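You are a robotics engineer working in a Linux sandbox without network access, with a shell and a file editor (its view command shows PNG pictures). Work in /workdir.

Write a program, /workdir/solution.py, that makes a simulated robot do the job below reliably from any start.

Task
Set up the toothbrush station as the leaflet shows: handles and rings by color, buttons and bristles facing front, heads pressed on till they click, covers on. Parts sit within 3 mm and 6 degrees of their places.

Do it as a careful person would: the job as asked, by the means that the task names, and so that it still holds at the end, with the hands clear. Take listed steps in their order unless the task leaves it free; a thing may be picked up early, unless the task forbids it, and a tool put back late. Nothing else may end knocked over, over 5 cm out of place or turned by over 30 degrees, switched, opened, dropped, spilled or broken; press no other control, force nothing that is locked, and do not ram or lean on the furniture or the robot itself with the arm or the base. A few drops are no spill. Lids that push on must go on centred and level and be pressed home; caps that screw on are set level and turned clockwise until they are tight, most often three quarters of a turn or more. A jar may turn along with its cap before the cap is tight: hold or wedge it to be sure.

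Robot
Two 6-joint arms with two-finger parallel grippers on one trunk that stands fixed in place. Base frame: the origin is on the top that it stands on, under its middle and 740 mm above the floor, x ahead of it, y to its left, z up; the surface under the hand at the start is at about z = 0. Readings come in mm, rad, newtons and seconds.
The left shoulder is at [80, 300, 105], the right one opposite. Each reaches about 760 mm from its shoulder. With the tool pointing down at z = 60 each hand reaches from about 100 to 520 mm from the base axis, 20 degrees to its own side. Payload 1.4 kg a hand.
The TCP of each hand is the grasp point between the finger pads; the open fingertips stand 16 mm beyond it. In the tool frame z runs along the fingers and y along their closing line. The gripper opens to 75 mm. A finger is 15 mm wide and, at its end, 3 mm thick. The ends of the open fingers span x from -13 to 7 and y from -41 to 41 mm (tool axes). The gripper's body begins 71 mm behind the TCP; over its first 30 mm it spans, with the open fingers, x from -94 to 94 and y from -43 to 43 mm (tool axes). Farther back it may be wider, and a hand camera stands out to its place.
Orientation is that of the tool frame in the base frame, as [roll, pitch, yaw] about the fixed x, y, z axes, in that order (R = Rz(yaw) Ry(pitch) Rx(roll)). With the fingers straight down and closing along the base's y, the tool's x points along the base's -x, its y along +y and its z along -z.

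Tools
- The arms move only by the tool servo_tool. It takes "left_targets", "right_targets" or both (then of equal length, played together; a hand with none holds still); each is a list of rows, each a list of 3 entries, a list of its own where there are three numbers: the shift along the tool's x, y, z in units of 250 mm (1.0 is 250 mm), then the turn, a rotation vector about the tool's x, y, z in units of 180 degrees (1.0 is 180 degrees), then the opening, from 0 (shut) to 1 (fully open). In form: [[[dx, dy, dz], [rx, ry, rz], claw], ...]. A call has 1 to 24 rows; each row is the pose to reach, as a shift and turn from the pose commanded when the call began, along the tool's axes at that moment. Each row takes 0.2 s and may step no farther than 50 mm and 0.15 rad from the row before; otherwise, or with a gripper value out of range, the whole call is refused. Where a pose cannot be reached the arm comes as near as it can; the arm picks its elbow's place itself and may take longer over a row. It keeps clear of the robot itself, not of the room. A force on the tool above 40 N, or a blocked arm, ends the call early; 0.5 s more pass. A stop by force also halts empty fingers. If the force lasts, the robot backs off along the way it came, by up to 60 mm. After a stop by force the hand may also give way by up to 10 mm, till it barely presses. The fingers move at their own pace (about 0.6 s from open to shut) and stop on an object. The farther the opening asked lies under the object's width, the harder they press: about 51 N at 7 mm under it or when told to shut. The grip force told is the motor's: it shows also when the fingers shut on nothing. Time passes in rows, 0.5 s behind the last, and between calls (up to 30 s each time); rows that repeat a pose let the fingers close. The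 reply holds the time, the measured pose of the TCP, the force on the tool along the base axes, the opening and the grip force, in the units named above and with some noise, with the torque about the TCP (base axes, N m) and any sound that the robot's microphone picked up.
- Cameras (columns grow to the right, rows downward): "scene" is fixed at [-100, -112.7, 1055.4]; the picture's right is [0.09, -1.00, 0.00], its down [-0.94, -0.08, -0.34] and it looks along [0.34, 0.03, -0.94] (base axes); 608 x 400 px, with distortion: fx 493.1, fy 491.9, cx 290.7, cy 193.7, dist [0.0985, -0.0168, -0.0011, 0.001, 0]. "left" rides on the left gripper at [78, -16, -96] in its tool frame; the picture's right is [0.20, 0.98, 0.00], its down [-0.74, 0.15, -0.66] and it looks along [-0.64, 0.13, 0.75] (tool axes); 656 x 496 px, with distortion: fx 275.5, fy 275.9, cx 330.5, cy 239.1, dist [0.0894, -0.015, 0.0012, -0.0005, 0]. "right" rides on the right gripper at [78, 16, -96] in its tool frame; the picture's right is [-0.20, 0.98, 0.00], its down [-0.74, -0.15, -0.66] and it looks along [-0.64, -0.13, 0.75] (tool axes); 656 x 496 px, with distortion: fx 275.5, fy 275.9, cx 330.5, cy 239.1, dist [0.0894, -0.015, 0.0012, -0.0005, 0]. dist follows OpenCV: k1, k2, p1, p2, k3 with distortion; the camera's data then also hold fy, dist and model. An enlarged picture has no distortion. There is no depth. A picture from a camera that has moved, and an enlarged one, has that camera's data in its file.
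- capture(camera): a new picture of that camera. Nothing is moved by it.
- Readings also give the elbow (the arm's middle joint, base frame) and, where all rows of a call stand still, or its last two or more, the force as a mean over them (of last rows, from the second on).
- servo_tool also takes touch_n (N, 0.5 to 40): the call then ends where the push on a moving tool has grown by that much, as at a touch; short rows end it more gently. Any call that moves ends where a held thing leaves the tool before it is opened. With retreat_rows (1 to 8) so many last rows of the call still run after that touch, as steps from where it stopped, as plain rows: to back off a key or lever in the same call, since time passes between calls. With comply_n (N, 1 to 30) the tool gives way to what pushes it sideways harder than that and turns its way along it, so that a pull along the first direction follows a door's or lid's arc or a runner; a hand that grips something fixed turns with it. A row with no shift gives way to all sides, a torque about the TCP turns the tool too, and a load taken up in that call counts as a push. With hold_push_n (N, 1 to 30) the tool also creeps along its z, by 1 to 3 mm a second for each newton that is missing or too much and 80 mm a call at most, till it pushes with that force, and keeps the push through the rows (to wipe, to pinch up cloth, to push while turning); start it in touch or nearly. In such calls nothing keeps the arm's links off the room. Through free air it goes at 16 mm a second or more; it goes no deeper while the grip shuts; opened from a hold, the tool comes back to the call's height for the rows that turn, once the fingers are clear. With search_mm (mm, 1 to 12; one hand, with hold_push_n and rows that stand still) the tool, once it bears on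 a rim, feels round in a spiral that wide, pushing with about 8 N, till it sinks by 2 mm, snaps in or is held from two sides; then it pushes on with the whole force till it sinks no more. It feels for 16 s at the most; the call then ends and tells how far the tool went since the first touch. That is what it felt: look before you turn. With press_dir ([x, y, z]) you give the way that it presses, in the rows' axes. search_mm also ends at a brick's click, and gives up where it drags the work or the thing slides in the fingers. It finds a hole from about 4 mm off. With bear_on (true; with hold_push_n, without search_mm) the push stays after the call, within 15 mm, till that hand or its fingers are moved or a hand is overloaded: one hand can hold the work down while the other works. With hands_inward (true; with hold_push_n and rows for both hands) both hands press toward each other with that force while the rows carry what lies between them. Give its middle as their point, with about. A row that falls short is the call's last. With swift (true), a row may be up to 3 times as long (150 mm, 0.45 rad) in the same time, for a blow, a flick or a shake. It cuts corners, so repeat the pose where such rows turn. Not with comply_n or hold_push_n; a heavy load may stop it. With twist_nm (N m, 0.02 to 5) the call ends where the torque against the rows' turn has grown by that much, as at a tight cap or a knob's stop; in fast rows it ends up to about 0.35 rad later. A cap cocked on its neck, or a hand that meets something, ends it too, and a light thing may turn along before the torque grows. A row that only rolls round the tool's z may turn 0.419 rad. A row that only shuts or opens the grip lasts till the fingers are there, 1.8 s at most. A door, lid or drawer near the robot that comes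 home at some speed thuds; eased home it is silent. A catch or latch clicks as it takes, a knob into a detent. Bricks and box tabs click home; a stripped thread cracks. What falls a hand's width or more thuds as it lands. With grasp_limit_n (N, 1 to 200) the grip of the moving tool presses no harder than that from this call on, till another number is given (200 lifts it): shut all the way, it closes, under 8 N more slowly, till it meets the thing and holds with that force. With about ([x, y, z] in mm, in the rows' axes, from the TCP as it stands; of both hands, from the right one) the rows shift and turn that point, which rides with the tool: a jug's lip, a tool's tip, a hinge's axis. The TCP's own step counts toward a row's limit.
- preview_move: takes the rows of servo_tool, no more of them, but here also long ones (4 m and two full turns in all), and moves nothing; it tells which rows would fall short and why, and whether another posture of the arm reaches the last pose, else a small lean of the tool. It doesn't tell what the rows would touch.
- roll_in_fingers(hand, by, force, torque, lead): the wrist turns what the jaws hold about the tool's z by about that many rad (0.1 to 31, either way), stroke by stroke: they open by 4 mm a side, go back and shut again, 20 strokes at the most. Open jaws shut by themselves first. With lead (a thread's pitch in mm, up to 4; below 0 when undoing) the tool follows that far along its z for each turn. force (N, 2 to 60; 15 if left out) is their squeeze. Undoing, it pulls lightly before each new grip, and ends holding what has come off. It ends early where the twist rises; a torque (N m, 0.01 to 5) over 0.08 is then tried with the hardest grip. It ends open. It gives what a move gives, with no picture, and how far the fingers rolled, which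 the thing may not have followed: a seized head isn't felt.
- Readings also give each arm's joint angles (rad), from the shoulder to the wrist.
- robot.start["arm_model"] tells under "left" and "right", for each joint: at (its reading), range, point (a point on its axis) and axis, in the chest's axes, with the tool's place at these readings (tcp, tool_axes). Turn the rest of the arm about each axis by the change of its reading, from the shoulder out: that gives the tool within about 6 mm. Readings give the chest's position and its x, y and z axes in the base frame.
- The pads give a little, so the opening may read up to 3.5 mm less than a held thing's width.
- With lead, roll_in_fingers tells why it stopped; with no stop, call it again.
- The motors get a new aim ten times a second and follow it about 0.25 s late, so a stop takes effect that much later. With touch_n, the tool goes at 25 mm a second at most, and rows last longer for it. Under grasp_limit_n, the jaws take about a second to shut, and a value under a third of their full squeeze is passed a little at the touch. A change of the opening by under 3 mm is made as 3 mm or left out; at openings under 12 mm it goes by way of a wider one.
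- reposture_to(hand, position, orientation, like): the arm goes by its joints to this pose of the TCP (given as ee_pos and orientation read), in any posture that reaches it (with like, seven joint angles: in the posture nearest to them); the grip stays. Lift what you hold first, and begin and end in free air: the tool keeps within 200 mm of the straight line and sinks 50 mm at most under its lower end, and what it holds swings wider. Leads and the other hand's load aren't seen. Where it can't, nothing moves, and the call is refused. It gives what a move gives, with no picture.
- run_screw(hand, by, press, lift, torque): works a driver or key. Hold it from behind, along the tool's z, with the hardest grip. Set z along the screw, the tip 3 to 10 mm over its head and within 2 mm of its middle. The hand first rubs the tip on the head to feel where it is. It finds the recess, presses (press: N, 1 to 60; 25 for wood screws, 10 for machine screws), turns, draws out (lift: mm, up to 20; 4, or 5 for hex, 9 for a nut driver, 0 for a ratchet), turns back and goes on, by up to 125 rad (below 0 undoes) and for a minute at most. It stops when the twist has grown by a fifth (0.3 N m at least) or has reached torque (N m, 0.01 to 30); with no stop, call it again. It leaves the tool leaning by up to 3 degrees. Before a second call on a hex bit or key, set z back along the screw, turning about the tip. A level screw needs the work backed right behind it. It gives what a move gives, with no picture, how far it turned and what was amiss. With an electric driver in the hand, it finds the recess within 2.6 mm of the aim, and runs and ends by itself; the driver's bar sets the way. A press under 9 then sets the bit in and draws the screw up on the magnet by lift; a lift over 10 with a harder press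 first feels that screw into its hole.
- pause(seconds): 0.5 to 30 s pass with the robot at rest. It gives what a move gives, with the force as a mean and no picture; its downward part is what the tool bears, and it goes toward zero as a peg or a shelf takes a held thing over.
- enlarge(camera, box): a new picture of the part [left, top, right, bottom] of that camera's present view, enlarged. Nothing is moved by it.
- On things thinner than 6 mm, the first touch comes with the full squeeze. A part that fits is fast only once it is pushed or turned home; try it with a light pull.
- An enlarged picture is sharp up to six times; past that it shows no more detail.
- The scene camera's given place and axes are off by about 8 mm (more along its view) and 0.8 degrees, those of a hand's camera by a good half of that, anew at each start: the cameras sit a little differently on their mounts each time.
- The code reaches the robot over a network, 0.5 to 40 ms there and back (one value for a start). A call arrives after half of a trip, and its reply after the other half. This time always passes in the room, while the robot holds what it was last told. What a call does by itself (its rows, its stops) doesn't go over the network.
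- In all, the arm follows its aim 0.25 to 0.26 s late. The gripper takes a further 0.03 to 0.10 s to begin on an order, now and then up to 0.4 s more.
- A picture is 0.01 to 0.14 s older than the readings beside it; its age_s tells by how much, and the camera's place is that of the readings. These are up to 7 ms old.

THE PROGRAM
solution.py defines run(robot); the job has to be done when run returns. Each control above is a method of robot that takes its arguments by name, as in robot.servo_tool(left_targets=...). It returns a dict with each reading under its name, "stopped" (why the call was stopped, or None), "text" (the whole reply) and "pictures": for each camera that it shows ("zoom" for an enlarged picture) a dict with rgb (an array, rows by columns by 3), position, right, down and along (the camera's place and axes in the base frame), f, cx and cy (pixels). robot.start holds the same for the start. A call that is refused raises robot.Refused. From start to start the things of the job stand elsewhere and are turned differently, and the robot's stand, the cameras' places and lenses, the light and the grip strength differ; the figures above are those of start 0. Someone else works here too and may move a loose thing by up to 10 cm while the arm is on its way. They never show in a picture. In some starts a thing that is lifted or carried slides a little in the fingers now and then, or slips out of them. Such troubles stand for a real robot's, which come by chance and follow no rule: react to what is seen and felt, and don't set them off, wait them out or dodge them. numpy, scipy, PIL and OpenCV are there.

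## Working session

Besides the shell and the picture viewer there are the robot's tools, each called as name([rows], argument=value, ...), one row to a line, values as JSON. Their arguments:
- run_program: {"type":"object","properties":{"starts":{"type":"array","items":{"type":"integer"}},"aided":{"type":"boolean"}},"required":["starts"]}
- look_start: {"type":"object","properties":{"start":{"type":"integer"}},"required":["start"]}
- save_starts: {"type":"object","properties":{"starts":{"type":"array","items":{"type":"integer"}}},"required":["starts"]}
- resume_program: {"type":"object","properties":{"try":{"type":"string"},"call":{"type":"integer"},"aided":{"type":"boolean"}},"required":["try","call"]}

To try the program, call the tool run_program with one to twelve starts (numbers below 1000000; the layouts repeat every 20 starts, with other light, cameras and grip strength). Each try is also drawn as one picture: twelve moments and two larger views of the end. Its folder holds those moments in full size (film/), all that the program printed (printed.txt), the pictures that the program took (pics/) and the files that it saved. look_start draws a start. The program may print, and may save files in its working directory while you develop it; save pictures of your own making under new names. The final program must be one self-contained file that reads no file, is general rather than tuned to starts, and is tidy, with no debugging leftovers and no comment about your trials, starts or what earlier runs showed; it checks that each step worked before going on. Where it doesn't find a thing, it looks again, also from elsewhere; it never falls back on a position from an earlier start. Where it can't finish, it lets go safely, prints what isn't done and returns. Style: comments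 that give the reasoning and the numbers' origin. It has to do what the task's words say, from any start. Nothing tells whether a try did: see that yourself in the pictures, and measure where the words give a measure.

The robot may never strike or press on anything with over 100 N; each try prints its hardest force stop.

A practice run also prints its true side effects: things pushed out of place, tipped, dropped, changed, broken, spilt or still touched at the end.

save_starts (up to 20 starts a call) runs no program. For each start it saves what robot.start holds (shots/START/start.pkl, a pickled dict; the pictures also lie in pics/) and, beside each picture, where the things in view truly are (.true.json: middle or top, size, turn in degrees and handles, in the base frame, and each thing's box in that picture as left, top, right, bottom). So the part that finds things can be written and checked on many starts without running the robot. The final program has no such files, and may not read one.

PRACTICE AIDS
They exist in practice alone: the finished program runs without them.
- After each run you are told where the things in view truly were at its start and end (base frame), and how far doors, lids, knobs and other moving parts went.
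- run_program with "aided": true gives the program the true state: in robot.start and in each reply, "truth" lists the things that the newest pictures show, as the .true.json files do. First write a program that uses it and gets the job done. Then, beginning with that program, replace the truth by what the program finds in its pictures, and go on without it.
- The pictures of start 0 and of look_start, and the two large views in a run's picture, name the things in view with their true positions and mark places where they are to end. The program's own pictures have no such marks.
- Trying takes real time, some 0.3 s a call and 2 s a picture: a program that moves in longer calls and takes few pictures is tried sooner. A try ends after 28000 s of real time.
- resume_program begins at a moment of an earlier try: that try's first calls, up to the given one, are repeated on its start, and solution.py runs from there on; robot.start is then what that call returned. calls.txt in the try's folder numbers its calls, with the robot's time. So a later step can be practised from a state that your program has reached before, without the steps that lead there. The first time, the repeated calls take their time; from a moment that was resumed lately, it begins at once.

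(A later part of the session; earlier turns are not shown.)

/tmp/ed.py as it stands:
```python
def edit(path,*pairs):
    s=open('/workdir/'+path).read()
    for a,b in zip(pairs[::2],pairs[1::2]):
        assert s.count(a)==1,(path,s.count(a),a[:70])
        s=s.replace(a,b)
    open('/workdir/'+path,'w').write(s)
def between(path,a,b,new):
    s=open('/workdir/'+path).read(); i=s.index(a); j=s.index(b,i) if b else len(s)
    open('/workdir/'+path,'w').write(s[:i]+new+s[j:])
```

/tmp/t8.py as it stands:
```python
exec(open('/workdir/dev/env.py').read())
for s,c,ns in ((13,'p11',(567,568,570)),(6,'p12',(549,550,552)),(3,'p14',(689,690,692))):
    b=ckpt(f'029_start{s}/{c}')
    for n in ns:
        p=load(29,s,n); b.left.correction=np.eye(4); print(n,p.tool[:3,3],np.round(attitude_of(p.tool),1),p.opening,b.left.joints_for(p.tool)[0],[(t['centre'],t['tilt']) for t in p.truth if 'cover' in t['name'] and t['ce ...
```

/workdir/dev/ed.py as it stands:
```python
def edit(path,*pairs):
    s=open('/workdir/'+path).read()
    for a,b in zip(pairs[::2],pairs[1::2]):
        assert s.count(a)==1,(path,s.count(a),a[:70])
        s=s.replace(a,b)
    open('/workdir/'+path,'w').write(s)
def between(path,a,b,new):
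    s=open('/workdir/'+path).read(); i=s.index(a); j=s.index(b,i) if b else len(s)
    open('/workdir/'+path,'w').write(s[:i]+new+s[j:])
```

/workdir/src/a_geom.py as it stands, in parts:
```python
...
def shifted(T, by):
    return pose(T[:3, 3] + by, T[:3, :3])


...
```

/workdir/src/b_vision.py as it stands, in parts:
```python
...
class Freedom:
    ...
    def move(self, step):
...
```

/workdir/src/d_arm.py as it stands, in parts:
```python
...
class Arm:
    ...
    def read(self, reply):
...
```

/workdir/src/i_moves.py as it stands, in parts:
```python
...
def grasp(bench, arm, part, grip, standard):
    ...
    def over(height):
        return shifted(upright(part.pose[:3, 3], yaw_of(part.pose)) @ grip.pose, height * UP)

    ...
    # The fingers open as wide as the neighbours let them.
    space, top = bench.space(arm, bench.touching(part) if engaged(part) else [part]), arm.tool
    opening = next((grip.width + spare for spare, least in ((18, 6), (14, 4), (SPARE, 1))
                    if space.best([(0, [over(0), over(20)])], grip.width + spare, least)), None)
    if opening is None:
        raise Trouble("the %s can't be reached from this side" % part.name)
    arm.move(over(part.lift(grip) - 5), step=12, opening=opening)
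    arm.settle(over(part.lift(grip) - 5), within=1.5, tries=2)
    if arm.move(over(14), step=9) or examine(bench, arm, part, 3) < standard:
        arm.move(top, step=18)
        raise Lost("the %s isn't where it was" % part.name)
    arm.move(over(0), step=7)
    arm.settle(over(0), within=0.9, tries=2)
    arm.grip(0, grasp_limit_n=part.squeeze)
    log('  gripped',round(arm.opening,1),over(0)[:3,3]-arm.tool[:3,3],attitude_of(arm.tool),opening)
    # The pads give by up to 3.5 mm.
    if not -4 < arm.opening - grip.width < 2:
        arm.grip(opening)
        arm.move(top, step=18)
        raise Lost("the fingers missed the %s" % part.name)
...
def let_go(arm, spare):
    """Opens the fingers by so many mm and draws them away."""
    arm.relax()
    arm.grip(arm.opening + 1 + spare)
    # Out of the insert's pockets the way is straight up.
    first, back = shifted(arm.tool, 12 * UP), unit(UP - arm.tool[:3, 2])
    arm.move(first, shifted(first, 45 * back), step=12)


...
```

```bash
cd /workdir; cat src/d_arm.py src/g_bench.py
```

```text
# ----------------------------------------------------------------------------------------------
# Moving an arm and looking with its camera
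# ----------------------------------------------------------------------------------------------
def camera_pose(shot):
    axes = np.array([shot["right"], shot["down"], shot["along"]]).T
    return pose(shot["position"], Rotation.from_matrix(axes).as_matrix())


class Arm:
    """One arm, driven by poses of where its tool truly is.

    Four things part a command from the true pose. Friction: a joint stops once its command leads
    it by less than a dead band, so each joint is commanded that much ahead. Play: a link that
    gravity doesn't load trails its motor. Encoder offsets: they are measured with the hand's
    camera and added to the readings. What is left, up to 12 mm, changes with the posture: a
    correction for it is found from the things in view, and holds till the arm travels on.
    """
    # Dead bands (rad) backward and forward: command minus reading at the end of slow ramps.
    DEAD_BAND = np.array([[-11, -27, -19, -24, -20, -17], [11, 20, 17, 19, 21, 15]]) / 1000
    # A joint breaks loose in steps of 2 to 8 mrad, so it is left alone within half of one.
    LEAST_STEP = np.array([1.3, 1.8, 2.0, 3.0, 3.5, 5.0]) / 1000
    # The scatter (rad) of the places at which the joints stick again.
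    SCATTER = np.array([2.5, 2, 2, 2.5, 2.5, 4]) / 1000
    # In a fine move, 1 mm sideways counts as much as 2.5 mm of height or 2 degrees.
    WEIGHTS = np.array([1, 1, 0.4, 29, 29, 29])
    # Half the play (rad), seen by the camera when a motor turns back.
    PLAY = np.array([3.3, 0, 0, 0, 1.5, 0]) / 1000
    # N m per rad: torque over lead, measured by pressing the fingers on the station.
    STIFFNESS = np.array([80.0, 80, 80, 10, 10, 10])
    correction = np.eye(4)
    posted = False  # whether its camera watches the other hand's work
    lead = np.zeros(6)  # the part of the joints' commands that exerts a force
    snapped = False  # whether a snap has been heard
    load = hold = None  # the part in the fingers, and its pose in the tool's frame

    def __init__(self, robot, side):
        self.robot, self.side = robot, side
        self.chain = Chain(robot.start["arm_model"][side], np.array(robot.start["chest position"]))
        self.band = self.DEAD_BAND.copy()
        self.offsets = np.zeros(6)
        self.shunned = []  # poses at which a grasp has failed
        self.claw = 1.0
        self.white = np.ones(3)
        self.q = self.chain.home
        self.read(robot.start)
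        self.command = self.reading
        self.lens = Picture(robot.start["pictures"][side], None)
        self.given_mount = inverse(self.chain.forward(self.motors)) @ camera_pose(robot.start["pictures"][side])
        self.mount = self.finger_mount = self.given_mount

    def read(self, reply):
        self.reply = reply
        self.reading = pose(reply[self.side + "_ee_pos"],
                            Rotation.from_euler("xyz", reply[self.side + "_orientation"]).as_matrix())
        # The joints read in steps of 1.5 mrad; the tool's position, good to 0.1 mm, refines them.
        q = np.array(reply[self.side + "_joint angles"])[Chain.MOVING]
        T, points, axes = self.chain.links(q)
        J = np.cross(axes, T[:3, 3] - points).T
        self.motors = q + J.T @ np.linalg.solve(J @ J.T + 200 ** 2 * np.eye(3), self.reading[:3, 3] - T[:3, 3])
        self.q = np.clip(self.q, self.motors - self.PLAY, self.motors + self.PLAY)
        self.opening = reply[self.side + "_opening"]
        self.force = np.array(reply[self.side + "_wrist_force"])

    def links(self, q):
        """The tool's true pose at these motor angles, and a point and the axis of each joint."""
        tool, points, axes = self.chain.links(q + self.offsets)
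        return self.correction @ tool, carry(self.correction, points), axes

    @property
    def tool(self):
        return self.links(self.q)[0]

    def joints_for(self, T, near=None):
        """The motor angles that truly put the tool at T, and their margin to the joints' ends."""
        q, margin = self.chain.solve(inverse(self.correction) @ T, None if near is None else near + self.offsets)
        q = q - self.offsets
        if margin > -1:
            margin = min((q - self.chain.limits[:, 0]).min(), (self.chain.limits[:, 1] - q).min())
        return q, margin

    def send(self, commands, **options):
        """Plays commanded poses as the rows of one call."""
        back = inverse(self.command)
        rows = [[list((back @ T)[:3, 3] / 250), list(rotvec((back @ T)[:3, :3]) / np.pi), self.claw]
                for T in commands]
        reply = self.robot.servo_tool(**{self.side + "_targets": rows}, **options)
        self.read(reply)
        self.posted = False
        self.snapped |= "heard: snap" in reply["text"]
        # After a stop the robot takes the measured pose as its command.
        self.command = self.reading if reply["stopped"] else commands[-1]
        if "out of reach" in reply["text"]:
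            # A row that falls short leaves the command at some pose on the way: set it anew.
            self.command = self.reading
            with contextlib.suppress(self.robot.Refused):
                self.read(self.robot.reposture_to(hand=self.side, position=reply[self.side + "_ee_pos"],
                                                  orientation=reply[self.side + "_orientation"],
                                                  like=reply[self.side + "_joint angles"]))
            return "out of reach"
        if self.load is not None:
            self.load.pose = self.tool @ self.hold
            if self.opening < self.load.least_width / 2:
                part, self.load = self.load, None
                raise Lost("the %s slipped out of the fingers" % part.name)
        return reply["stopped"]

    def drive(self, aims, hold=1, **options):
        """Commands a list of joint angles as they are. Returns why it stopped, or None."""
        commands, self.lead = [], np.zeros(6)
        for aim in aims:
            goal = self.chain.forward(np.clip(aim, self.chain.limits[:, 0] + 0.004, self.chain.limits[:, 1] - 0.004))
            before = commands[-1] if commands else self.command
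            distance, angle = gap(before, goal)
            parts = int(max(distance / 48, angle / 0.145)) + 1
            commands += [blend(before, goal, (i + 1) / parts) for i in range(parts)]
        commands += commands[-1:] * hold
        for i in range(0, len(commands), 24):
            stopped = self.send(commands[i:i + 24], **options)
            if stopped:
                return stopped
        return None

    @property
    def aim(self):
        return self.chain.solve(self.command, self.q)[0]

    def follow(self, path, force=None, point=FINGERTIP, **options):
        """Runs through a list of joint angles, each joint commanded ahead by its dead band.

        By the end, a point of the tool exerts the force (N, base axes). Without one the arm is in
        free air, and the dead bands, which change with posture and load, are learnt on the way."""
        aim, last, way, run, aims = self.aim - self.lead, self.q, np.zeros(6), np.zeros(6), []
        lead = np.zeros(6) if force is None else self.lead_for(path[-1], force, point)
        for q, pushing in zip(path, np.linspace(self.lead, lead, len(path) + 1)[1:]):
            moving = (np.abs(q - last) > self.LEAST_STEP) | ((q - last) * way > 0)
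            run = np.where(moving, np.where((q - last) * way > 0, run, 0) + q - last, run)
            way = np.sign(run)
            aim = np.where(moving, q + np.where(way > 0, self.band[1], self.band[0]), aim)
            last = np.where(moving, q, last)
            aims.append(aim + pushing)
        stopped = self.drive(aims, **options)
        if not stopped:
            self.lead = lead
            self.q = np.where(np.abs(run) > 0.015, self.motors - way * self.PLAY, self.q)
            if force is None:
                self.learn(way, last)
        return stopped

    def learn(self, way, wanted):
        """Corrects the dead bands of the joints that went one way (+1, -1) toward wanted angles."""
        for side, used in enumerate((way < 0, way > 0)):
            learnt = self.band[side] + 0.55 * np.clip(wanted - self.q, -0.012, 0.012)
            learnt = np.clip(learnt, self.DEAD_BAND[side] - 0.025, self.DEAD_BAND[side] + 0.025)
            self.band[side] = np.where(used, learnt, self.band[side])

    def lead_for(self, q, force, point):
        """How far the joints' commands have to lead for a point of the tool to exert a force."""
        tool, points, axes = self.links(q)
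        return np.cross(axes, carry(tool, point) - points) @ force / 1000 / self.STIFFNESS

    def move(self, *goals, step=35.0, opening=None, **options):
        """Straight lines through the goals, step mm a row. Returns why it stopped, or None."""
        if opening is not None:
            self.claw = float(np.clip(opening / 75, 0, 1))
        path, before, q = [], self.tool, self.q
        for goal in goals:
            distance, angle = gap(before, goal)
            rows = int(max(distance / step, angle / min(0.12, step / 150))) + 1
            for i in range(rows):
                q, margin = self.joints_for(blend(before, goal, (i + 1) / rows), q)
                if margin < -0.05:
                    raise Trouble("the %s arm can't reach %s" % (self.side, goal[:3, 3].round()))
                path.append(q)
            before = goal
        return self.follow(path, **options)

    def run_through(self, waypoints, pace=0.11):
        """Straight lines in joint space, pace rad a row and slower at the end."""
        path = []
        for a, b in zip(waypoints, waypoints[1:]):
            path += list(np.linspace(a, b, int(np.abs(b - a).max() / pace) + 2)[1:])
        before = path[-2] if len(path) > 1 else waypoints[0]
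        return self.follow(path[:-1] + [before + share * (path[-1] - before) for share in (0.6, 0.9, 1.0)])

    def miss(self, goal, point):
        """The weighted shift of a point (tool frame) and turn that would take the tool to the goal."""
        tool = self.tool
        return np.r_[carry(goal, point) - carry(tool, point), rotvec(goal[:3, :3] @ tool[:3, :3].T)] * self.WEIGHTS

    def nudge(self, goal, point=(0, 0, 0), learn=True):
        """A fine move of a few mm.

        Each joint that is stirred adds its scatter, so only the set of joints with the least expected
        error moves. The commands end in the middle of the dead bands, where nothing creeps."""
        tool, points, axes = self.links(self.q)
        J = (np.hstack([np.cross(axes, carry(tool, point) - points), axes]) * self.WEIGHTS).T
        miss = self.miss(goal, point)
        steps = [np.linalg.lstsq(J * used, miss, rcond=1e-6)[0] * used
                 for used in map(np.array, itertools.product((0, 1), repeat=6))]
        step = min(steps[1:], key=lambda x: ((miss - J @ x) ** 2).sum() + ((J * self.SCATTER * (x != 0)) ** 2).sum())
        start, rest = np.where(step == 0, self.motors, self.q), self.band.mean(0)
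        lead = np.select([step < 0, step > 0], self.band, rest)
        shares = np.linspace(0, 1, int(np.linalg.norm(miss[:3] / self.WEIGHTS[:3]) / 4) + 2)[1:]
        self.drive([start + share * step + lead for share in [*shares, 1, 1]] + [start + step + rest], hold=0)
        if learn:
            self.learn(np.sign(step), start + step)

    def settle(self, goal, point=(0, 0, 0), within=0.65, tries=3):
        """Moves till the readings put a point of the tool within so many mm of its goal."""
        if np.linalg.norm(carry(goal, point) - carry(self.tool, point)) > 8 or gap(goal, self.tool)[1] > 0.05:
            self.move(goal, step=8)
        for _ in range(tries):
            if np.linalg.norm(self.miss(goal, point)) > within:
                self.nudge(goal, point)

    def press(self, goal, force, point):
        """Pushes straight down with a point of the tool, as if that stood at the goal.

        A command that simply lay below the point would bend the soft wrist and make the hand skid."""
        q = self.joints_for(goal, self.q)[0]
        lead = self.lead_for(q, -force * UP, point)
        rows = int(np.abs(lead - self.lead).max() / 0.04) + 2
        self.drive([q + self.band.mean(0) + pushing for pushing in np.linspace(self.lead, lead, rows + 1)[1:]])
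        self.lead = lead

    def relax(self):
        """Stops pushing, without moving."""
        self.drive([self.motors + self.band.mean(0)])

    def grip(self, opening, **options):
        """Moves only the fingers."""
        self.claw = float(np.clip(opening / 75, 0, 1))
        if opening:
            self.load = None
        self.send([self.command], **options)

    def look(self, around=None):
        """A picture from the hand's camera, enlarged to just show the points if there are any."""
        tool = self.tool
        if around is None:
            shot = self.robot.capture(camera=self.side)["pictures"][self.side]
        else:
            size = self.lens.size
            pixels = np.clip(self.lens.pixels(carry(inverse(tool @ self.mount), around)), 0, size)
            low, high = pixels.min(0), pixels.max(0)
            half = size / 2 * np.clip(((high - low) / size).max(), 1 / 6, 1)
            middle = np.clip((low + high) / 2, half, size - half)
            box = [int(v) for v in np.r_[middle - half, middle + half]]
            shot = self.robot.enlarge(camera=self.side, box=box)["pictures"]["zoom"]
        return Picture(shot, tool @ self.mount, fingers_at(tool, self.opening), self.white)

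    def correct(self, picture):
        """Takes over where a fit has put the picture that it has just taken."""
        self.correction = picture.pose @ inverse(self.tool @ self.mount) @ self.correction
        if self.load is not None:
            self.load.pose = self.tool @ self.hold


# ----------------------------------------------------------------------------------------------
# The bench: both arms, what is known of the things, and the moves that all steps share
# ----------------------------------------------------------------------------------------------
PARKS = {"left": hand_pose([280, 320, 230], 0, 20), "right": hand_pose([270, -370, 190], -20, 15)}
SUNDRIES_GROUND = np.array([285.0, -470.0, 0.0])  # the right half of the table, within the right arm's reach


class Bench:
    def __init__(self, robot):
        self.left, self.right = self.arms = [Arm(robot, side) for side in ("left", "right")]
        self.sightings, self.station_moves = [], 0
        self.station, self.tray = Thing(STATION, None), Thing(TRAY, None)
        self.handles = [Handle(colour, self.station) for colour in COLOURS]
        self.rings = [Ring(handle) for handle in self.handles]
        self.heads = [Head(handle) for handle in self.handles]
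        self.covers = [Cover(head) for head in self.heads]
        insert = Insert(self.station)
        self.sundries = [insert, Tumbler(insert), Paste(insert), Floss(insert)]
        self.steps = [self.handles, self.rings, self.heads, self.covers] + [[part] for part in self.sundries]
        self.parts = sum(self.steps, [])  # in the leaflet's order
        # Zones stand in for things until they have been found, and for the leaflet's easel.
        self.zones = {
            "trunk": Thing([Piece(lathe((0, 100), (45, 100), count=12)), Piece(lathe((0, 50), (900, 50), count=12))],
                           np.eye(4)),
            "leaflet": zone((400, 600), (-750, -140), 300, 0.58),
            "leaflet's end": zone((445, 600), (-140, -100), 300, 0.58),
            "brushes": zone((330, 430), (-20, 420), 146),
            "sundries": zone((190, 370), (-660, -290), 92),
            "station": zone((120, 440), (-350, 400), 72),
        }

    @property
    def things(self):
        """What has been found."""
        return [thing for thing in [self.station, self.tray] + self.parts if thing.pose is not None]

    def stack(self, part):
        """The seated parts of the brush to which a part belongs, or of the insert."""
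        def root(member):
            return member if member.carrier is self.station else root(member.carrier)
        return [other for other in self.parts if other.seated and other is not part and root(other) is root(part)]

    def touching(self, part):
        """A part and the things that the fingers come too near for a clearance check when they seat it."""
        return [part] + ([part.carrier] if part in self.sundries else self.stack(part))

    def other(self, arm):
        return self.right if arm is self.left else self.left

    def nearer(self, point):
        """The arm that serves a place: the row of brushes parts their grounds."""
        return self.right if point[1] < carry(self.station.pose, ROW_MIDDLE)[1] - 20 else self.left

    def on_tray(self, point):
        x, y, _ = carry(inverse(self.tray.pose), point)
        return abs(x) < 123 and -211 < y < 35

    def home_of(self, part):
        """The middle of the ground on which to begin looking for a part that hasn't been seen yet."""
        return SUNDRIES_GROUND if part in self.sundries else carry(self.tray.pose, [0, -100, 0])

    def make_way(self, arm):
        """Parks the other arm if it is on this arm's ground."""
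        other = self.other(arm)
        if self.nearer(other.tool[:3, 3] - 30 * heading(-90 if arm is self.right else 90)) is arm:
            self.park(other)

    def space(self, arm, ignoring=(), extra=(), alone=False):
        """The arm's surroundings, the other arm among them unless that is yet to make way."""
        other = self.other(arm)
        things = self.things + list(self.zones.values()) + list(extra)
        things.append(Thing([Piece(lathe((0, 100), (140, 100), count=12))], pose(other.chain.base)))
        if not alone:
            tool, joints, _ = other.links(other.q)
            things += fingers_at(tool, other.opening) + [Thing(PALM + [CAMERAS[other.side]], tool)]
            things.append(Thing([beam(joints[i], joints[i + 1], 42) for i in range(1, 5)], np.eye(4)))
        load = None if arm.load is None or arm.load in ignoring else Thing(arm.load.pieces, arm.hold)
        return Space(arm, [thing for thing in things if thing not in [arm.load, *ignoring]], load)

    def travel(self, arm, goal, opening=None, yielding=False):
        """Takes the hand to a pose on a clear way. The other arm yields if it is in that way."""
        def way(least):
            space = self.space(arm)
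            return space.route(q, arm.opening) if space.clearance(q, arm.opening) > least else None

        arm.correction = np.eye(4)
        q, mark = self.space(arm).comfortable(goal)
        if mark < -1:
            raise Trouble("the %s arm can't reach %s" % (arm.side, goal[:3, 3].round()))
        # The fingers travel at the narrower of their two openings.
        if opening is not None and opening < arm.opening - 3:
            arm.grip(opening)
        # A goal is planned to be clear, but for the millimetres by which the things have been measured anew.
        least = max(-6, min(5, self.space(arm, alone=True).clearance(q, arm.opening) - 1))
        route = way(least)
        if route is None and not yielding:
            self.park(self.other(arm), yielding=True)
            route = way(least)
        if route is None:
            raise Trouble("the %s arm finds no clear way" % arm.side)
        stopped = arm.run_through(route)
        if stopped:
            raise Trouble("the %s arm was stopped on its way: %s" % (arm.side, stopped))
        if opening is not None and opening > arm.opening + 3:
            arm.grip(opening)

    def park(self, arm, yielding=False):
        if gap(arm.tool, PARKS[arm.side])[0] > 20:
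            self.travel(arm, PARKS[arm.side], yielding=yielding)

    def radial(self, arm, point):
        offset = point - arm.chain.base
        return np.degrees(np.arctan2(offset[1], offset[0]))

    def view(self, arm, point, distance, azimuth=None, tilt=20):
        """Points the open hand at a point from about that distance and attitude; False if it can't."""
        azimuth = self.radial(arm, point) if azimuth is None else azimuth
        space, options = self.space(arm), []
        for turn, lean, more in itertools.product((0, -15, 15, -35, 35, -65, 65), (0, 8, -8, 16, -16, 25, -25),
                                                  (0, -25, 30, 70, -50)):
            T = hand_pose(point, azimuth + turn, tilt + lean) @ pose([10, 0, -distance - more])
            options.append((abs(turn) / 50 + abs(lean) / 25 + abs(more) / 60 + 2 * space.shouldered(T, point), [T]))
        choice = space.best(options, 75, least=12)
        if choice:
            self.travel(arm, choice.poses[0], 75)
        return choice is not None

    # ------------------------------------------------------------------------------------------
    def sight_station(self, arm, picture):
        """Looks for the station in a picture and adds it to the calibration. True if it was there."""
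        where = find_station(picture, [Thing(part.pieces, inverse(self.station.pose) @ part.pose)
                                       for part in self.handles + self.sundries if part.seated])
        if where is None:
            return False
        if self.station.pose is not None:
            # Before it is calibrated an arm may misplace the station by 25 mm, later by a third of that.
            tolerance = 10 if sum(seen[0] is arm for seen in self.sightings) >= 4 else 25
            ends = [SOCKETS["blue"], SOCKETS["orange"]]
            if np.linalg.norm((carry(where, ends) - carry(self.station.pose, ends))[:, :2], axis=1).max() > tolerance:
                self.station_moves += 1
        self.sightings.append((arm, arm.q, inverse(picture.pose) @ where, self.station_moves))
        where = fit_offsets(self.arms, self.sightings)[0]
        for part in self.parts:
            if part.seated:
                part.pose = where @ inverse(self.station.pose) @ part.pose
        self.station.pose = where
        return True

    def calibrate(self, arm, attitudes):
        """Views the station with these (distance, azimuth from the shoulder's, tilt) in turn."""
        seen = 0
        for distance, turn, tilt in attitudes:
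            middle = carry(self.station.pose, ROW_MIDDLE)
            if self.view(arm, middle, distance, self.radial(arm, middle) + turn, tilt):
                seen += self.sight_station(arm, arm.look())
        return seen

    def wake(self, arm, places):
        """Raises the hand, finds its camera's mount and colour cast, and looks for the station."""
        start = arm.tool
        inward = unit((arm.chain.base - start[:3, 3]) * [1, 1, 0])
        # The left fingers start beside the handles, so up comes first; the right ones, near the leaflet.
        arm.move(hand_pose(start[:3, 3] + 75 * UP + (30 if arm is self.right else 0) * inward, 0, 18), step=20)
        pictures = [Picture(arm.robot.start["pictures"][arm.side], None)]
        for place in places:
            if self.view(arm, np.array([*place, BAR_TOP]), 170, tilt=15):
                pictures.append(arm.look())
                fit_mount(arm, pictures)
                pictures[-1].pose = arm.tool @ arm.mount
                where = find_station(pictures[-1])
                if where is not None:
                    cast = cast_of(pictures[-1], where)
                    arm.white = arm.white if cast is None else cast
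                    return self.sight_station(arm, pictures[-1])
        return False

    def locate_station(self, arm):
        """Finds the station anew, starting where it was last seen."""
        middle = carry(self.station.pose, ROW_MIDDLE)
        for shift, turn in (((0, 0), 0), ((0, 0), 30), ((0, -80), -25), ((70, 30), 0), ((-70, 30), 0)):
            point = middle + [*shift, 0]
            if self.view(arm, point, 150, self.radial(arm, point) + turn) and self.sight_station(arm, arm.look()):
                return
        raise Trouble("the station can't be found")
```

```bash
cd /workdir; cat src/g_find.py src/j_job.py; cat dev/harness.py dev/job.py
```

```text
# ----------------------------------------------------------------------------------------------
# Finding parts
# ----------------------------------------------------------------------------------------------
def extent(pieces, where, margin=0.0):
    corners = np.vstack([piece.corners for piece in pieces])
    low, high = corners.min(0) - margin, corners.max(0) + margin
    return carry(where, cube((low + high) / 2, (high - low) / 2))


def narrowing(doubt):
    """The reaches of a fit's rounds for a thing that may be doubt mm off."""
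    return [reach for reach in (12, 9, 6, 4) if reach <= 1.3 * doubt] + [2.5, 1.5, 0.8, 0.6]


def blob_middle(part, where):
    return carry(where, np.mean(part.blob.heights) * UP + part.blob.ahead * FRONT)


def find_front(picture, part, where, others, freedom):
    """A fit can lay a part's outline well and yet miss the marks on its front. The part is then tried in
    all turns, each time with a new freedom(thing). Returns the best pose."""
    def rating(seen):
        marks = picture.support(seen, others, [part.mark])[0]
        return marks + picture.support(seen, others)[0], marks, seen.pose

    best = rating(Thing(part.pieces, where))
    # 12 degrees are under 3 mm at the marks, which the first reach spans.
    for turn in sorted(range(-180, 180, 12), key=abs):
        if best[1] > 0.82:
            break
        seen = Thing(part.pieces, where @ upright((0, 0, 0), turn))
        if (seen.pose[:3, :3] @ FRONT) @ unit((picture.eye - where[:3, 3]) * [1, 1, 0]) > 0.25:
            spin = Freedom(seen, 0.01, (0.01, 0.01, 8), axes=where[:3, :3])
            fit([(picture, seen)], [freedom(seen), spin], (2.5, 1.5, 1.5, 0.8, 0.6), others)
            rival = rating(seen)
            best = rival if rival[0] > best[0] + 0.1 and rival[1] > 0.55 else best
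    return best[2]


def identify(picture, part, poses, known):
    """Fits a part from each of the poses in turn. Returns the best support and pose."""
    def freedom(thing):
        return Freedom(thing, (8, 8, 3), (1.5, 1.5, 15), blob_middle(part, thing.pose))

    def rating(where):
        share, count = picture.support(Thing(part.pieces, where), known, sheen=False)
        return share * (count > 35 and lean_of(where) < 8)

    share, where = 0.0, poses[0]
    for i, guess in enumerate(poses):
        seen = Thing(part.pieces, guess)
        fit([(picture, seen)], [freedom(seen)], narrowing(part.blob.diameter / 2.6), known)
        share, where = max((share, where), (rating(seen.pose), seen.pose), key=first)
        if share > 0.9 or (i > 1 and share < 0.25):
            break
    if part.mark and share > 0.4:
        where = find_front(picture, part, where, known, freedom)
        share = rating(where)
    return share, upright(where[:3, 3], yaw_of(where))


def apart(a, b):
    """The level distance between two points."""
    return np.linalg.norm((a - b)[:2])


def look_round(bench, arm, middle, but=()):
    """Takes a wide picture and lays it on the known things round a point.

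    That corrects the arm in this posture, and brings the tray and the loose parts in view up to date."""
    picture, known = arm.look(), [thing for thing in bench.things if thing not in but]
    near = [thing for thing in known if thing is not arm.load and apart(thing.pose[:3, 3], middle) < 220
            and picture.support(thing, known)[1] > 25]
    loose = [part for part in bench.parts if part in known and not part.seated and part is not arm.load]
    own = {part: Freedom(part, (2, 2, 1), (0.5, 0.5, 2)) for part in loose if part in near}
    shared = [Freedom([picture] + picture.hand + [arm.load] * (arm.load is not None), 7, 0.7, middle)]
    # Only the station tells whether it is the tray or the camera that isn't where it was thought to be.
    if bench.tray.pose is not None and bench.station in near:
        on_tray = [part for part in loose if bench.on_tray(part.pose[:3, 3]) and part.pose[2, 3] < 10]
        shared.append(Freedom([bench.tray] + on_tray, (3, 3, 0.5), (0.01, 0.01, 0.7), middle))
    fit([(picture, thing) for thing in near], shared + list(own.values()), (11, 8, 5, 3, 2, 1), known)
    sure = [thing for thing in near if picture.support(thing, known)[0] > 0.6]
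    log('  round',len(sure),'of',len(near),shared[0].moved[:3],np.degrees(shared[0].moved[3:]),shared[-1].moved[:3],round(max([np.linalg.norm(f.moved[:3]) for p,f in own.items() if p in sure],default=0),1),picture.n)
    for freedom in [own[part] for part in own if part not in sure] + ([] if sure else shared):
        freedom.move(-freedom.moved)
    arm.correct(picture)
    return picture


def scan(bench, arm, wanted, around, reach, standard=0.62, picture=None):
    """Looks for parts from where the arm stands: patches of their paint in a wide picture, each then
    checked in an enlarged one. Returns the parts that weren't found."""
    picture, missing, tried = picture or look_round(bench, arm, around, wanted), list(wanted), set()
    for part in wanted:
        known = [thing for thing in bench.things if thing not in missing]
        others = [thing for thing in known if isinstance(thing, Part)]

        def vacant(point):
            return all(apart(other.pose[:3, 3], point) > 15 for other in others)

        def unexplained(poses):
            middle = blob_middle(part, poses[0])
            return ((type(part), part.paint, *middle) not in tried and vacant(middle)
                    and not picture.hidden(middle[None], others)[0])

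        for poses in itertools.islice(filter(unexplained, part.guesses(picture, around, reach)), 4):
            tried.add((type(part), part.paint, *blob_middle(part, poses[0])))
            close = arm.look(extent(part.pieces, poses[0], 14))
            share, where = identify(close, part, poses, known)
            log('  scan',part.name,poses[0][:2,3],round(share,2),where is not None and (where[:3,3],round(yaw_of(where))),close.n)
            if share > standard and vacant(where[:3, 3]):
                part.pose, part.lost = where, False
                missing.remove(part)
                break
    return missing


def search(bench, part, standard):
    """Finds a part anew: from over the place where it was last seen, then from round about."""
    last = part.pose[:3, 3] * [1, 1, 0] if part.pose is not None else bench.home_of(part)
    arm = bench.nearer(last)
    bench.make_way(arm)
    ahead = unit(last - arm.chain.base)
    for forth, aside, turn in ((25, 0, 0), (25, -70, -25), (25, 70, 25), (110, 0, 0), (-60, 0, 35), (25, 0, -60),
                               (25, 0, 60)):
        point = last + forth * ahead + aside * np.cross(UP, ahead) + 20 * UP
        if bench.view(arm, point, 110 + part.height / 2, bench.radial(arm, point) + turn, 18):
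            if not scan(bench, arm, [part], last, 170, standard):
                return
    raise Lost("the %s can't be found" % part.name)


def examine(bench, arm, part, doubt):
    """Refines the pose of a part that is within doubt mm of where it is thought to be, or that has slid
    down in the fingers. Returns its support."""
    def freedom(thing):
        return in_fingers(arm, thing, doubt) if held else Freedom(thing, (doubt, doubt, 2), (0.8, 0.8, 1.5 * doubt))

    def rating(where):
        return picture.support(Thing(part.pieces, where), others)[0]

    held, others = arm.load is part, [thing for thing in bench.things if thing is not part]
    drops = [-drop * UP for drop in np.arange(0, min(31, part.height - part.tips[1]) if held else 1, 5)]
    picture = arm.look(np.vstack([extent(part.pieces, shifted(part.pose, drop), doubt + 2) for drop in drops]))
    share, where = 0.0, part.pose
    # A fit can settle on the wrong edges, so a poor one is begun again from elsewhere.
    starts = [(drop, doubt) for drop in drops] + [(rise * UP, 0) for rise in (0, 2, -2)]
    for shift, reach in starts + [(0.8 * doubt * heading(azimuth), doubt) for azimuth in range(0, 360, 60)]:
        seen = Thing(part.pieces, shifted(part.pose, shift))
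        fit([(picture, seen)], [freedom(seen)], narrowing(reach), others)
        share, where = max((share, where), (rating(seen.pose), seen.pose), key=first)
        if share > 0.85:
            break
    # Between shut fingers the marks lie in the dark.
    if part.mark and share > 0.4 and not held:
        where = find_front(picture, part, where, others, freedom)
        share = rating(where)
    log('  examine',part.name,where[:3,3],round(yaw_of(where),1),round(lean_of(where),1),'moved',where[:3,3]-part.pose[:3,3],np.degrees(rotvec(where[:3,:3]@part.pose[:3,:3].T)),round(share,2),shift.any(),picture.n)
    if share > 0.45:
        part.pose = where
        if held:
            arm.hold = inverse(arm.tool) @ part.pose
    return share


def in_fingers(arm, thing, doubt):
    """How a held thing can move: hardly along the closing line, and it turns most easily round that."""
    return Freedom(thing, (doubt, 0.3 + doubt / 5, doubt), (doubt / 2, doubt, doubt / 2),
                   arm.tool[:3, 3], arm.tool[:3, :3])


def check_neighbours(bench, arm, part):
    """Finds again the loose parts near a part that are no longer where they were."""
    picture, gone = look_round(bench, arm, part.pose[:3, 3]), []
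    for other in bench.parts:
        if other is part or other.seated or other.pose is None or gap(other.pose, part.pose)[0] > 200:
            continue
        middle, half = blob_middle(other, other.pose), other.blob.diameter / 2
        points = np.vstack([cube(middle, half + 3), middle])
        rest = [thing for thing in bench.parts if thing is not other and thing.pose is not None]
        if picture.shows(picture.project(points), 10).all() and not picture.hidden(points, rest).any():
            # Allowing for the arm's errors, some of its paint has to show within 10 mm.
            probes = middle + np.array(list(itertools.product((-10, -5, 0, 5, 10), repeat=3)))
            if np.nanmean(picture.painted(picture.project(probes), other.paint)) < 0.03:
                gone.append(other)
    if gone:
        log('  gone',[other.name for other in gone],picture.n)
        for other in scan(bench, arm, gone, part.pose[:3, 3], 200, picture=picture):
            other.lost = True


# ----------------------------------------------------------------------------------------------
# The job
# ----------------------------------------------------------------------------------------------
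def put_aside(bench, arm):
    """Leaves whatever an arm holds on its place if it is that far, else on a free one."""
    part = arm.load
    if part is None:
        return
    if engaged(part):
        return let_go(arm, part.spare)
    grip, space = Grip(0, inverse(arm.hold), arm.opening), bench.space(arm, [part])
    for where in free_places(bench, arm, part, arm is bench.right):
        there = best_turn(space, part, where, grip, 45, bench.radial(arm, where[:3, 3]))
        if there:
            return set_down(bench, arm, there.note)
    raise Trouble("there is no free place for the %s" % part.name)


def fit_part(bench, part):
    """Gets a part onto its place, whatever has to be done over again. Returns why it failed, or None."""
    why = None
    for attempt in range(4):
        # A part that is hard to make out in this light gets by with less support the next time.
        standard = 0.62 if attempt < 2 else 0.52
        try:
            for arm in bench.arms:
                put_aside(bench, arm)
            if part.lost:
                search(bench, part, standard)
            (regrip if engaged(part) else fetch)(bench, part, standard)
            seat(bench, part)
            check(bench, part)
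            return None
        except Trouble as trouble:
            part.lost, why = part.lost or isinstance(trouble, Lost), str(trouble)
            log('  TROUBLE',why,getattr(bench.left.robot,'n',0))
    return why


def do_step(bench, parts):
    """Does one step of the leaflet. A part that fails gets another turn after the others, which may
    have been in its way."""
    for _ in range(3):
        reasons = [fit_part(bench, part) for part in parts if not part.seated]
    if any(reasons):
        raise Trouble("; ".join(filter(None, reasons)))


def inspect(bench):
    """Looks over the finished station from its front, and marks what has since left its place."""
    arm, front = bench.left, yaw_of(bench.station.pose) + 90
    bench.park(bench.right)
    for parts, height in ((bench.covers, 170), (bench.sundries, 45)):
        middle = np.mean([part.place[:3, 3] for part in parts], axis=0) * [1, 1, 0] + height * UP
        if bench.view(arm, middle, 110, front, 40):
            look_round(bench, arm, middle)
            for part in parts:
                part.lost = not shows_on_place(bench, part)
                # From one side only, the measurement itself is up to 2 mm off.
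                part.seated = not part.lost and max(offset(part)) < 4.5
                log('  inspect',part.name,np.round(offset(part),1),round(askew(bench,part),1),part.seated)


def clear_away(bench):
    """Leaves both hands empty and well away from the station."""
    for arm in bench.arms:
        try:
            put_aside(bench, arm)
            bench.park(arm)
        except (Trouble, arm.robot.Refused) as trouble:
            print("Couldn't clear the %s hand: %s." % (arm.side, trouble))


def run(robot):
    bench = Bench(robot)
    try:
        set_up(bench)
        for _ in range(2):
            for parts in bench.steps:
                do_step(bench, parts)
            inspect(bench)
            if all(part.seated for part in bench.parts):
                break
    except (Trouble, robot.Refused) as trouble:
        print("Stopped: %s." % trouble)
    clear_away(bench)
    undone = [part.name for part in bench.parts if not part.seated]
    print("Not done: %s." % ", ".join(undone) if undone else "The station is set up.")
# dev wrapper: counts calls, logs, checkpoints
import traceback
class Spy:
    def __init__(s,robot,n=0): s._r=robot; s.n=n; s.start=robot.start; s.Refused=robot.Refused; s.truth={}; s.cost={}; s.last=robot.start; s.note(robot.start)
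    def note(s,r):
        s.last=r
        if 'truth' in r: s.seen=r['truth']
    def __getattr__(s,k):
        if k.startswith('_'): raise AttributeError(k)
        f=getattr(s._r,k)
        def g(**a):
            s.n+=1; t=time.time(); r=f(**a); s.note(r); c=s.cost.setdefault(k,[0,0]); c[0]+=1; c[1]+=time.time()-t; return r
        return g
def checkpoint(bench,name):
    spy=bench.left.robot
    for a in bench.arms: a.robot=None
    import pickle as P
    class Pk(P.Pickler):
        def persistent_id(s,o): return ('cls',o.__name__) if isinstance(o,type) and globals().get(o.__name__) is o else None
    with open(f'{name}.ckpt','wb') as f: Pk(f).dump((spy.n,bench))
    for a in bench.arms: a.robot=spy
    log('CHECKPOINT',name,'call',spy.n,'clock',spy.last.get('clock'),{k:(v[0],round(v[1])) for k,v in spy.cost.items()},'cpu',round(time.process_time()))
def restore(robot,path):
    import pickle as P
    class Up(P.Unpickler):
        def persistent_load(s,p): return globals()[p[1]]
    n,bench=Up(open(path,'rb')).load(); spy=Spy(robot,n)
    for a in bench.arms: a.robot=spy
    return bench
def guarded(f):
    def run(robot):
        try: f(robot)
        except Exception: log(traceback.format_exc()); print(traceback.format_exc()[-300:])
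    return run
_look=Arm.look
def _saving_look(self,*a,**k):
    p=_look(self,*a,**k); spy=self.robot
    if isinstance(spy,Spy):
        os.makedirs('looks',exist_ok=True); shot=next(iter(spy.last['pictures'].values())); p.n=spy.n
        d={k:v for k,v in shot.items() if k!='rgb'}; d['png']=cv2.imencode('.png',np.asarray(shot['rgb']))[1]
        pickle.dump((d,p.pose,self.tool,self.opening,self.white,self.side,spy.last.get('truth')),open(f'looks/{spy.n:04d}.pkl','wb'))
    return p
Arm.look=_saving_look
_send=Arm.send
def _logging_send(self,*a,**k):
    r=_send(self,*a,**k)
    if r and isinstance(self.robot,Spy): log('   STOP call',self.robot.n,self.side,r,self.tool[:3,3],self.force)
    return r
Arm.send=_logging_send
def rundir(run,start=''): return sorted(glob.glob(f'/workdir/runs/{int(run):03d}_start{start}' + ('*' if start=='' else '')))[-1]
def load(run,start,n):
    d,T,tool,opening,white,side,tr=pickle.load(open(f'{rundir(run,start)}/looks/{n:04d}.pkl','rb')); d['rgb']=cv2.imdecode(d['png'],1)
    p=Picture(d,T,fingers_at(tool,opening),white); p.tool=tool; p.white=white; p.side=side; p.truth=tr; p.n=n; return p
def looks(run,start): return [int(f[-8:-4]) for f in sorted(glob.glob(f'{rundir(run,start)}/looks/*.pkl'))]

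def report(bench,part):
    """truth of a part against its carrier (aided runs)"""
    seen=getattr(bench.left.robot,'seen',None)
    if seen:
        near=[t for t in seen if np.linalg.norm(np.array(t['centre'][:2])-part.pose[:2,3])<30 or 'station' in t['name']]
        log('  TRUTH',[(t['name'].split()[-1],*[round(v) for v in t['centre']],round(t['yaw']),t['tilt']) for t in near])
def report(bench,part):
    """truth of a part against its carrier (aided runs)"""
    seen=getattr(bench.left.robot,'seen',None)
    if seen:
        near=[t for t in seen if np.linalg.norm(np.array(t['centre'][:2])-part.pose[:2,3])<30 or 'station' in t['name']]
        log('  TRUTH',[(t['name'].split()[-1],*[round(v) for v in t['centre']],round(t['yaw']),t['tilt']) for t in near])
_fit_part,_set_up,_run,_inspect=fit_part,set_up,run,inspect
def fit_part(bench,part):
    log('PART',part.name); why=_fit_part(bench,part); log('DONE' if why is None else 'FAILED',part.name,why)
    if part.pose is not None: report(bench,part)
    checkpoint(bench,'p%d'%bench.parts.index(part)+('' if why is None else 'f'))
    return why
def set_up(bench):
    if bench.station.pose is None: _set_up(bench); checkpoint(bench,'setup')
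def inspect(bench):
    log('PART inspect'); _inspect(bench); checkpoint(bench,'inspect')
def full(robot,path=None):
    """the real run(), from the start or from a checkpoint"""
    global Bench
    if path:
        bench=restore(robot,path); refresh(bench); spy=bench.left.robot; cls=Bench
        def again(robot):
            global Bench
            Bench=cls; return bench
        Bench=again
    else: spy=Spy(robot)
    _run(spy); log('END',spy.n,spy.last.get('clock'))
def refresh(bench):
    """take over the present class constants and shapes"""
    fresh=[Handle(c,bench.station) for c in COLOURS]; ins=Insert(bench.station)
    fresh=fresh+[Ring(h) for h in fresh]+[Head(h) for h in fresh]+[Cover(Head(h)) for h in fresh]+[ins,Tumbler(ins),Paste(ins),Floss(ins)]
    for old,new in zip(bench.parts,fresh):
        if not hasattr(old,'lost'): old.lost=old.pose is None
        for k,v in vars(new).items():
            if k not in ('pose','carrier','seat','seated','lost'): setattr(old,k,v)
    bench.tray.pieces=TRAY; bench.station.pieces=STATION
    for t in (bench.tray,bench.station): t.height=36
    for a in bench.arms:
        if not hasattr(a,'shunned'): a.shunned=[]; a.correction=np.eye(4)
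    bench.steps=[bench.handles,bench.rings,bench.heads,bench.covers]+[[p] for p in bench.sundries]
```

```bash
cd /workdir; cat src/c_tparts.py; sed -i 's/,p.opening,/,/' /tmp/t8.py; python3 /tmp/t8.py
```

```text
# ----------------------------------------------------------------------------------------------
# The parts: how each kind is recognised, gripped and fitted
# ----------------------------------------------------------------------------------------------
Grip = collections.namedtuple("Grip", "cost pose width")  # the hand's pose is given in the part's frame
Blob = collections.namedtuple("Blob", "diameter heights hole ahead capped", defaults=(0.0, 0.0, False))


def facing_front(corners):
    """Turns corners that were made along z so that they stand out of a part's front."""
    return corners[:, [0, 2, 1]] * [1, -1, 1]


class Part(Thing):
    period = 15  # the yaw after which it looks the same; round parts are tried in steps this wide
    blob = None  # the round patch of paint by which it is first picked out
    tips = None  # how far the fingertips stay short of its axis, and above its foot
    widths = None  # its width between the fingers, for each direction from which they may come
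    tilt = 30  # the hand's tilt that suits it best
    squeeze = 200  # N: no limit
    entries = None  # the heights over its seat at which it has to find its way onto or into something
    slack = 0.9  # mm that it may be off centre at the last entry
    pushes = (5,)  # N: the forces with which it is seated, one after the other
    snaps = False
    level = 4.5  # degrees that it may lean on its place
    spare = 8.0  # mm by which the fingers open to let it go
    mark = None  # the paint of the small pieces that tell its front

    def __init__(self, name, paint, pieces, carrier, seat):
        """seat is its place in the frame of the thing that is to carry it."""
        super().__init__(pieces, None)
        self.name, self.paint, self.carrier, self.seat = name, paint, carrier, seat
        self.seated, self.lost = False, True
        self.least_width = min(self.widths.values())

    @property
    def place(self):
        return self.carrier.pose @ self.seat

    @property
    def round(self):
        return self.period < 90

    def alike(self, where):
        """The poses that can't be told from this one."""
        return [where @ upright((0, 0, 0), yaw) for yaw in range(0, 360, self.period)]

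    def grips(self):
        return self.grips_at((0, 0), self.widths)

    def grips_at(self, centre, widths, cost=0.0, least_tilt=-26, higher=0.0):
        grips = []
        for (turn, width), tilt in itertools.product(widths.items(), range(least_tilt, 47, 4)):
            # Leaning back, as near the arm's own foot, the far corner of the 12 mm wide tips is the lowest.
            short, height = self.tips + max(-np.sin(np.radians(tilt)), 0) * np.array([10, 12])
            tips = hand_pose([*centre, height + higher] - short * heading(90 + turn), 90 + turn, tilt)
            grips.append(Grip(cost + abs(tilt - self.tilt) / 30 + abs(turn) / 90, tips @ pose(-FINGERTIP), width))
        return grips

    def view(self, height):
        """Points, in the frame of its place, round what has to be seen when its foot is so high."""
        return cube(height * UP, np.array([self.blob.diameter / 2 + 9] * 2 + [22]))

    def guesses(self, picture, around, reach):
        """For each patch of its paint in a picture, the poses that it may have there."""
        diameter, heights, hole, ahead, capped = self.blob
        turns = sorted(range(30 - self.period // 2, self.period // 2 + 1, 30), key=abs)[:7] if not self.round else [0]
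        spots = picture.spots(self.paint, diameter, np.add(heights, TRAY_FLOOR), around, reach, hole, capped)
        for _, place in spots[:12]:
            toward = np.degrees(np.arctan2(*(place - picture.eye)[1::-1])) - 90
            yield [upright(place + TRAY_FLOOR * UP, toward + turn) @ pose(-ahead * FRONT) for turn in turns]

    def lift(self, grip):
        """The rise that takes the fingertips 10 mm over its top, and a held part over the collars."""
        return max(45.0, self.height + 10 - carry(grip.pose, FINGERTIP)[2])


class Handle(Part):
    period, blob, tips, entries = 360, Blob(25.9, (20, 112)), (-2, 63), (24,)
    widths, mark = dict.fromkeys((0, -20, 20, -45, 45, -135, 135, 180), 25.9), "button"

    def __init__(self, colour, station):
        pieces = [Piece(lathe((0, 23), (1.7, 25.9), (103, 25.9), (112.7, 21.3)), colour),
                  Piece(facing_front(lathe((12.2, 10.4), (13.8, 10.4), at=(0, 83), count=24)), "button"),
                  Piece(lathe((112.7, 9.1), (121.8, 9.1), count=24), "white"),  # neck
                  Piece(lathe((121.8, 5.7), (138.3, 5.7), (140, 2), count=24), "white")]  # shaft
        super().__init__(colour + " handle", colour, pieces, station, pose(SOCKETS[colour] - 24 * UP))


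class Ring(Part):
    """It passes the shaft's tip, then the neck, and rests on the handle's shoulder."""
    blob, tips, widths = Blob(21.5, (0, 8.9), 10.4), (3, 1.2), {0: 21.5}
    entries, slack = (27.3, 9.1), 0.7

    def __init__(self, handle):
        pieces = [Piece(lathe((0, 19.5), (1, 21.5), (8.15, 21.5), (8.9, 20)), handle.paint),
                  Piece(circle(5.2, 8.9), handle.paint, UP, hole=True)]
        super().__init__(handle.paint + " ring", handle.paint, pieces, handle, pose(112.7 * UP))


class Head(Part):
    """The fingers take its flat plate, and their tips bear on its cone when it is pressed."""
    period, blob, tips, tilt, mark = 360, Blob(10, (46, 64), ahead=6), (0, 25), 34, "tuft"
    widths, entries, pushes, snaps = {0: 11.4, 180: 11.4}, (18.2,), (8, 14, 19, 24, 29, 34), True

    def __init__(self, handle):
        plate = np.vstack([slab((11.4, 4.4), (45.2, 64.9), 1.4, (0, 0.5)), slab((8.5, 1.5), (43.8, 66.3), 0.1, (0, 0.5))])
        pieces = [Piece(lathe((0, 14.1), (18.3, 14.1), (31.2, 7.2), count=24), "white"),
                  Piece(lathe((31.2, 7.2), (43.8, 6.2), count=24), "white"), Piece(plate, "white")]
        # 6 rows of 3 tufts, blue and white in turn.
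        pieces += [Piece(facing_front(lathe((1.7, 2.95), (10.8, 2.95), at=(3.22 * column, 62.9 - 3.25 * row), count=12)),
                         "tuft" if (row + column) % 2 else None)
                   for row in range(6) for column in (-1, 0, 1)]
        super().__init__("head of the %s brush" % handle.paint, "sky", pieces, handle, pose(121.8 * UP))


class Cover(Part):
    period, blob, tips, tilt = 180, Blob(24, (0, 30)), (2, 10), 34
    widths, entries, pushes = {0: 20, 90: 23}, (26.5,), (6,)

    def __init__(self, head):
        body = np.vstack([slab((20, 23), (0, 27.5), 4.6), slab((18.5, 21.5), (29.25,), 3.9), slab((15, 18), (30,), 2.6)])
        super().__init__(head.name.replace("head", "cover"), "sky", [Piece(body, "dull sky")], head, pose([0, -3.5, 39.8]))

    def grips(self):
        """Taken higher up, the fingers clear the tray's rim and the camera the table at a greater tilt."""
        return super().grips() + self.grips_at((0, 0), self.widths, 0.3, 30, higher=8)


class Insert(Part):
    """Its sides can't be gripped so near the brushes: the fingers go into two pockets and take the
    wall between them."""
    period, blob, tips, tilt = 360, Blob(58.7, (0, 16)), (2.7, 7), 34
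    widths, entries, slack = {0: 21.6, 180: 21.6}, (5,), 0.7
    level = 1.3  # caught on the 5 mm high fence, it leans by 1.6 degrees or more
    POCKETS = {"tumbler": (-56.0, 49.3), "toothpaste": (5.0, 29.6), "floss": (59.5, 39.7)}  # x, diameter

    def __init__(self, station):
        pieces = [Piece(slab((174.6, 58.7), (0, 16), 4.7), "teal")]
        pieces += [Piece(circle(diameter / 2, 16, (x, 0)), "teal", UP, hole=True) for x, diameter in self.POCKETS.values()]
        super().__init__("drip insert", "teal", pieces, station, pose([0, -29.6, 12]))

    def grips(self):
        return self.grips_at((-20.6, 0), self.widths, least_tilt=14) + self.grips_at((0, 0), {90: 58.7, -90: 58.7}, 1.2)

    def view(self, height):
        return cube(np.array([0, 28, 16]), np.array([110, 60, 14]))

    def guesses(self, picture, around, reach):
        for place, axis, length, width in picture.patches(self.paint, TRAY_FLOOR + 12, around, reach + 90):
            if 150 < length < 210 and 45 < width < 90:
                yield [upright(place + TRAY_FLOOR * UP, axis + turn) for turn in (0, 180)]


class Sundry(Part):
    """What stands in the insert. These are hollow or soft, and get a light grip."""
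    entries, squeeze, tilt, spare = (11.5,), 14, 34, 6.0

    def __init__(self, name, paint, pieces, insert):
        super().__init__(name, paint, pieces, insert, pose([Insert.POCKETS[name][0], 0, 4.5]))


class Tumbler(Sundry):
    blob, tips, widths = Blob(47, (0, 72)), (0, 42), {0: 47.8}

    def __init__(self, insert):
        super().__init__("tumbler", "purple", [Piece(lathe((0, 43.5), (1.3, 46), (71.4, 48), (72.1, 46.6)), "purple"),
                                               Piece(circle(20.6, 72.1), "purple", UP, hole=True)], insert)


class Paste(Sundry):
    """It stands on its cap, and flattens from there to its crimp."""
    period, blob, tips, widths = 180, Blob(27.3, (0, 20.7), capped=True), (0, 58), {0: 38.5}

    def __init__(self, insert):
        def section(height):
            share = (height - 20.7) / 65.3
            return circle(0.5, height) * [26.9 + 12.1 * share, 26.9 - 21.2 * share, 1]

        pieces = [Piece(lathe((0, 25.3), (1, 27.3), (20.7, 27.3)), "red")]
        pieces += [Piece(np.vstack([section(low), section(high)]), paint)
                   for low, high, paint in ((20.7, 41.9, "white"), (41.9, 52.6, "red"), (52.6, 86, "white"))]
        super().__init__("toothpaste", "red", pieces, insert)


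class Floss(Sundry):
    blob, tips, widths, tilt = Blob(37.1, (0, 25.2), capped=True), (4, 24), {0: 38}, 38

    def __init__(self, insert):
        lid = lathe((25.2, 37), (25.7, 38), (31.7, 38), (33.3, 36.6), (34, 33.3))
        super().__init__("floss", "yellow", [Piece(lathe((0, 35.6), (0.8, 37.1), (25.2, 37.1)), "yellow"),
                                             Piece(lid, "white")], insert)
567 [186.22 373.83  83.95] [89.8 34. ] [-0.11 -0.63  2.44  1.26  2.23  1.39] [([176.0, 382.0, 19.0], 0), ([177.0, 322.0, 19.0], 0), ([176.0, 262.0, 19.0], 0)]
568 [194.36 375.28  92.  ] [89.9 34. ] [-0.12 -0.6   2.4   1.27  2.23  1.39] [([176.0, 382.0, 19.0], 0), ([177.0, 322.0, 19.0], 0), ([176.0, 262.0, 19.0], 0)]
570 [194.45 376.04  54.76] [88.4 34.6] [-0.12 -0.63  2.56  1.09  2.23  1.36] [([183.0, 383.0, 23.0], 23), ([177.0, 322.0, 19.0], 0), ([176.0, 262.0, 19.0], 0)]
549 [210.9  330.64  80.09] [91.6 38.6] [ 0.28 -0.35  2.33  1.36  2.27  1.97] [([225.0, 330.0, 19.0], 0), ([225.0, 270.0, 19.0], 0)]
550 [214.26 331.34  82.7 ] [91.7 38.6] [ 0.27 -0.35  2.31  1.36  2.27  1.96] [([225.0, 330.0, 19.0], 0), ([225.0, 270.0, 19.0], 0)]
552 [218.44 327.39  45.2 ] [93.  38.4] [ 0.28 -0.28  2.42  1.2   2.26  2.01] [([216.0, 331.0, 20.0], 3), ([225.0, 270.0, 19.0], 0)]
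689 [233.33 286.89  72.09] [65.4 41.8] [ 0.54 -0.35  2.38  1.26  2.3   1.73] [([229.0, 292.0, 19.0], 0)]
690 [233.4  285.24  71.41] [65.5 41.8] [ 0.55 -0.34  2.38  1.26  2.3   1.74] [([229.0, 292.0, 19.0], 0)]
692 [233.65 292.11  49.3 ] [64.6 43.2] [ 0.53 -0.34  2.48  1.14  2.32  1.71] [([239.0, 296.0, 19.0], 0)]
```

```bash
cd /workdir; cat > /tmp/e.py <<'EOF'
exec(open('/workdir/dev/ed.py').read())
edit('src/i_moves.py','''    if arm.move(over(14), step=9) or examine''','''    # Slowly, for the soft wrist joints trail the others, which bends a fast stroke sideways.
    if arm.move(over(14), step=4) or examine''',
'''    arm.move(over(0), step=7)''','''    arm.move(over(0), step=5)''',
'''    arm.move(first, shifted(first, 45 * back), step=12)''','''    arm.move(first, shifted(first, 45 * back), step=9)''')
EOF
python3 /tmp/e.py; grep -n "step=4) or" src/i_moves.py
```

```text
63:    if arm.move(over(14), step=4) or examine(bench, arm, part, 3) < standard:
```

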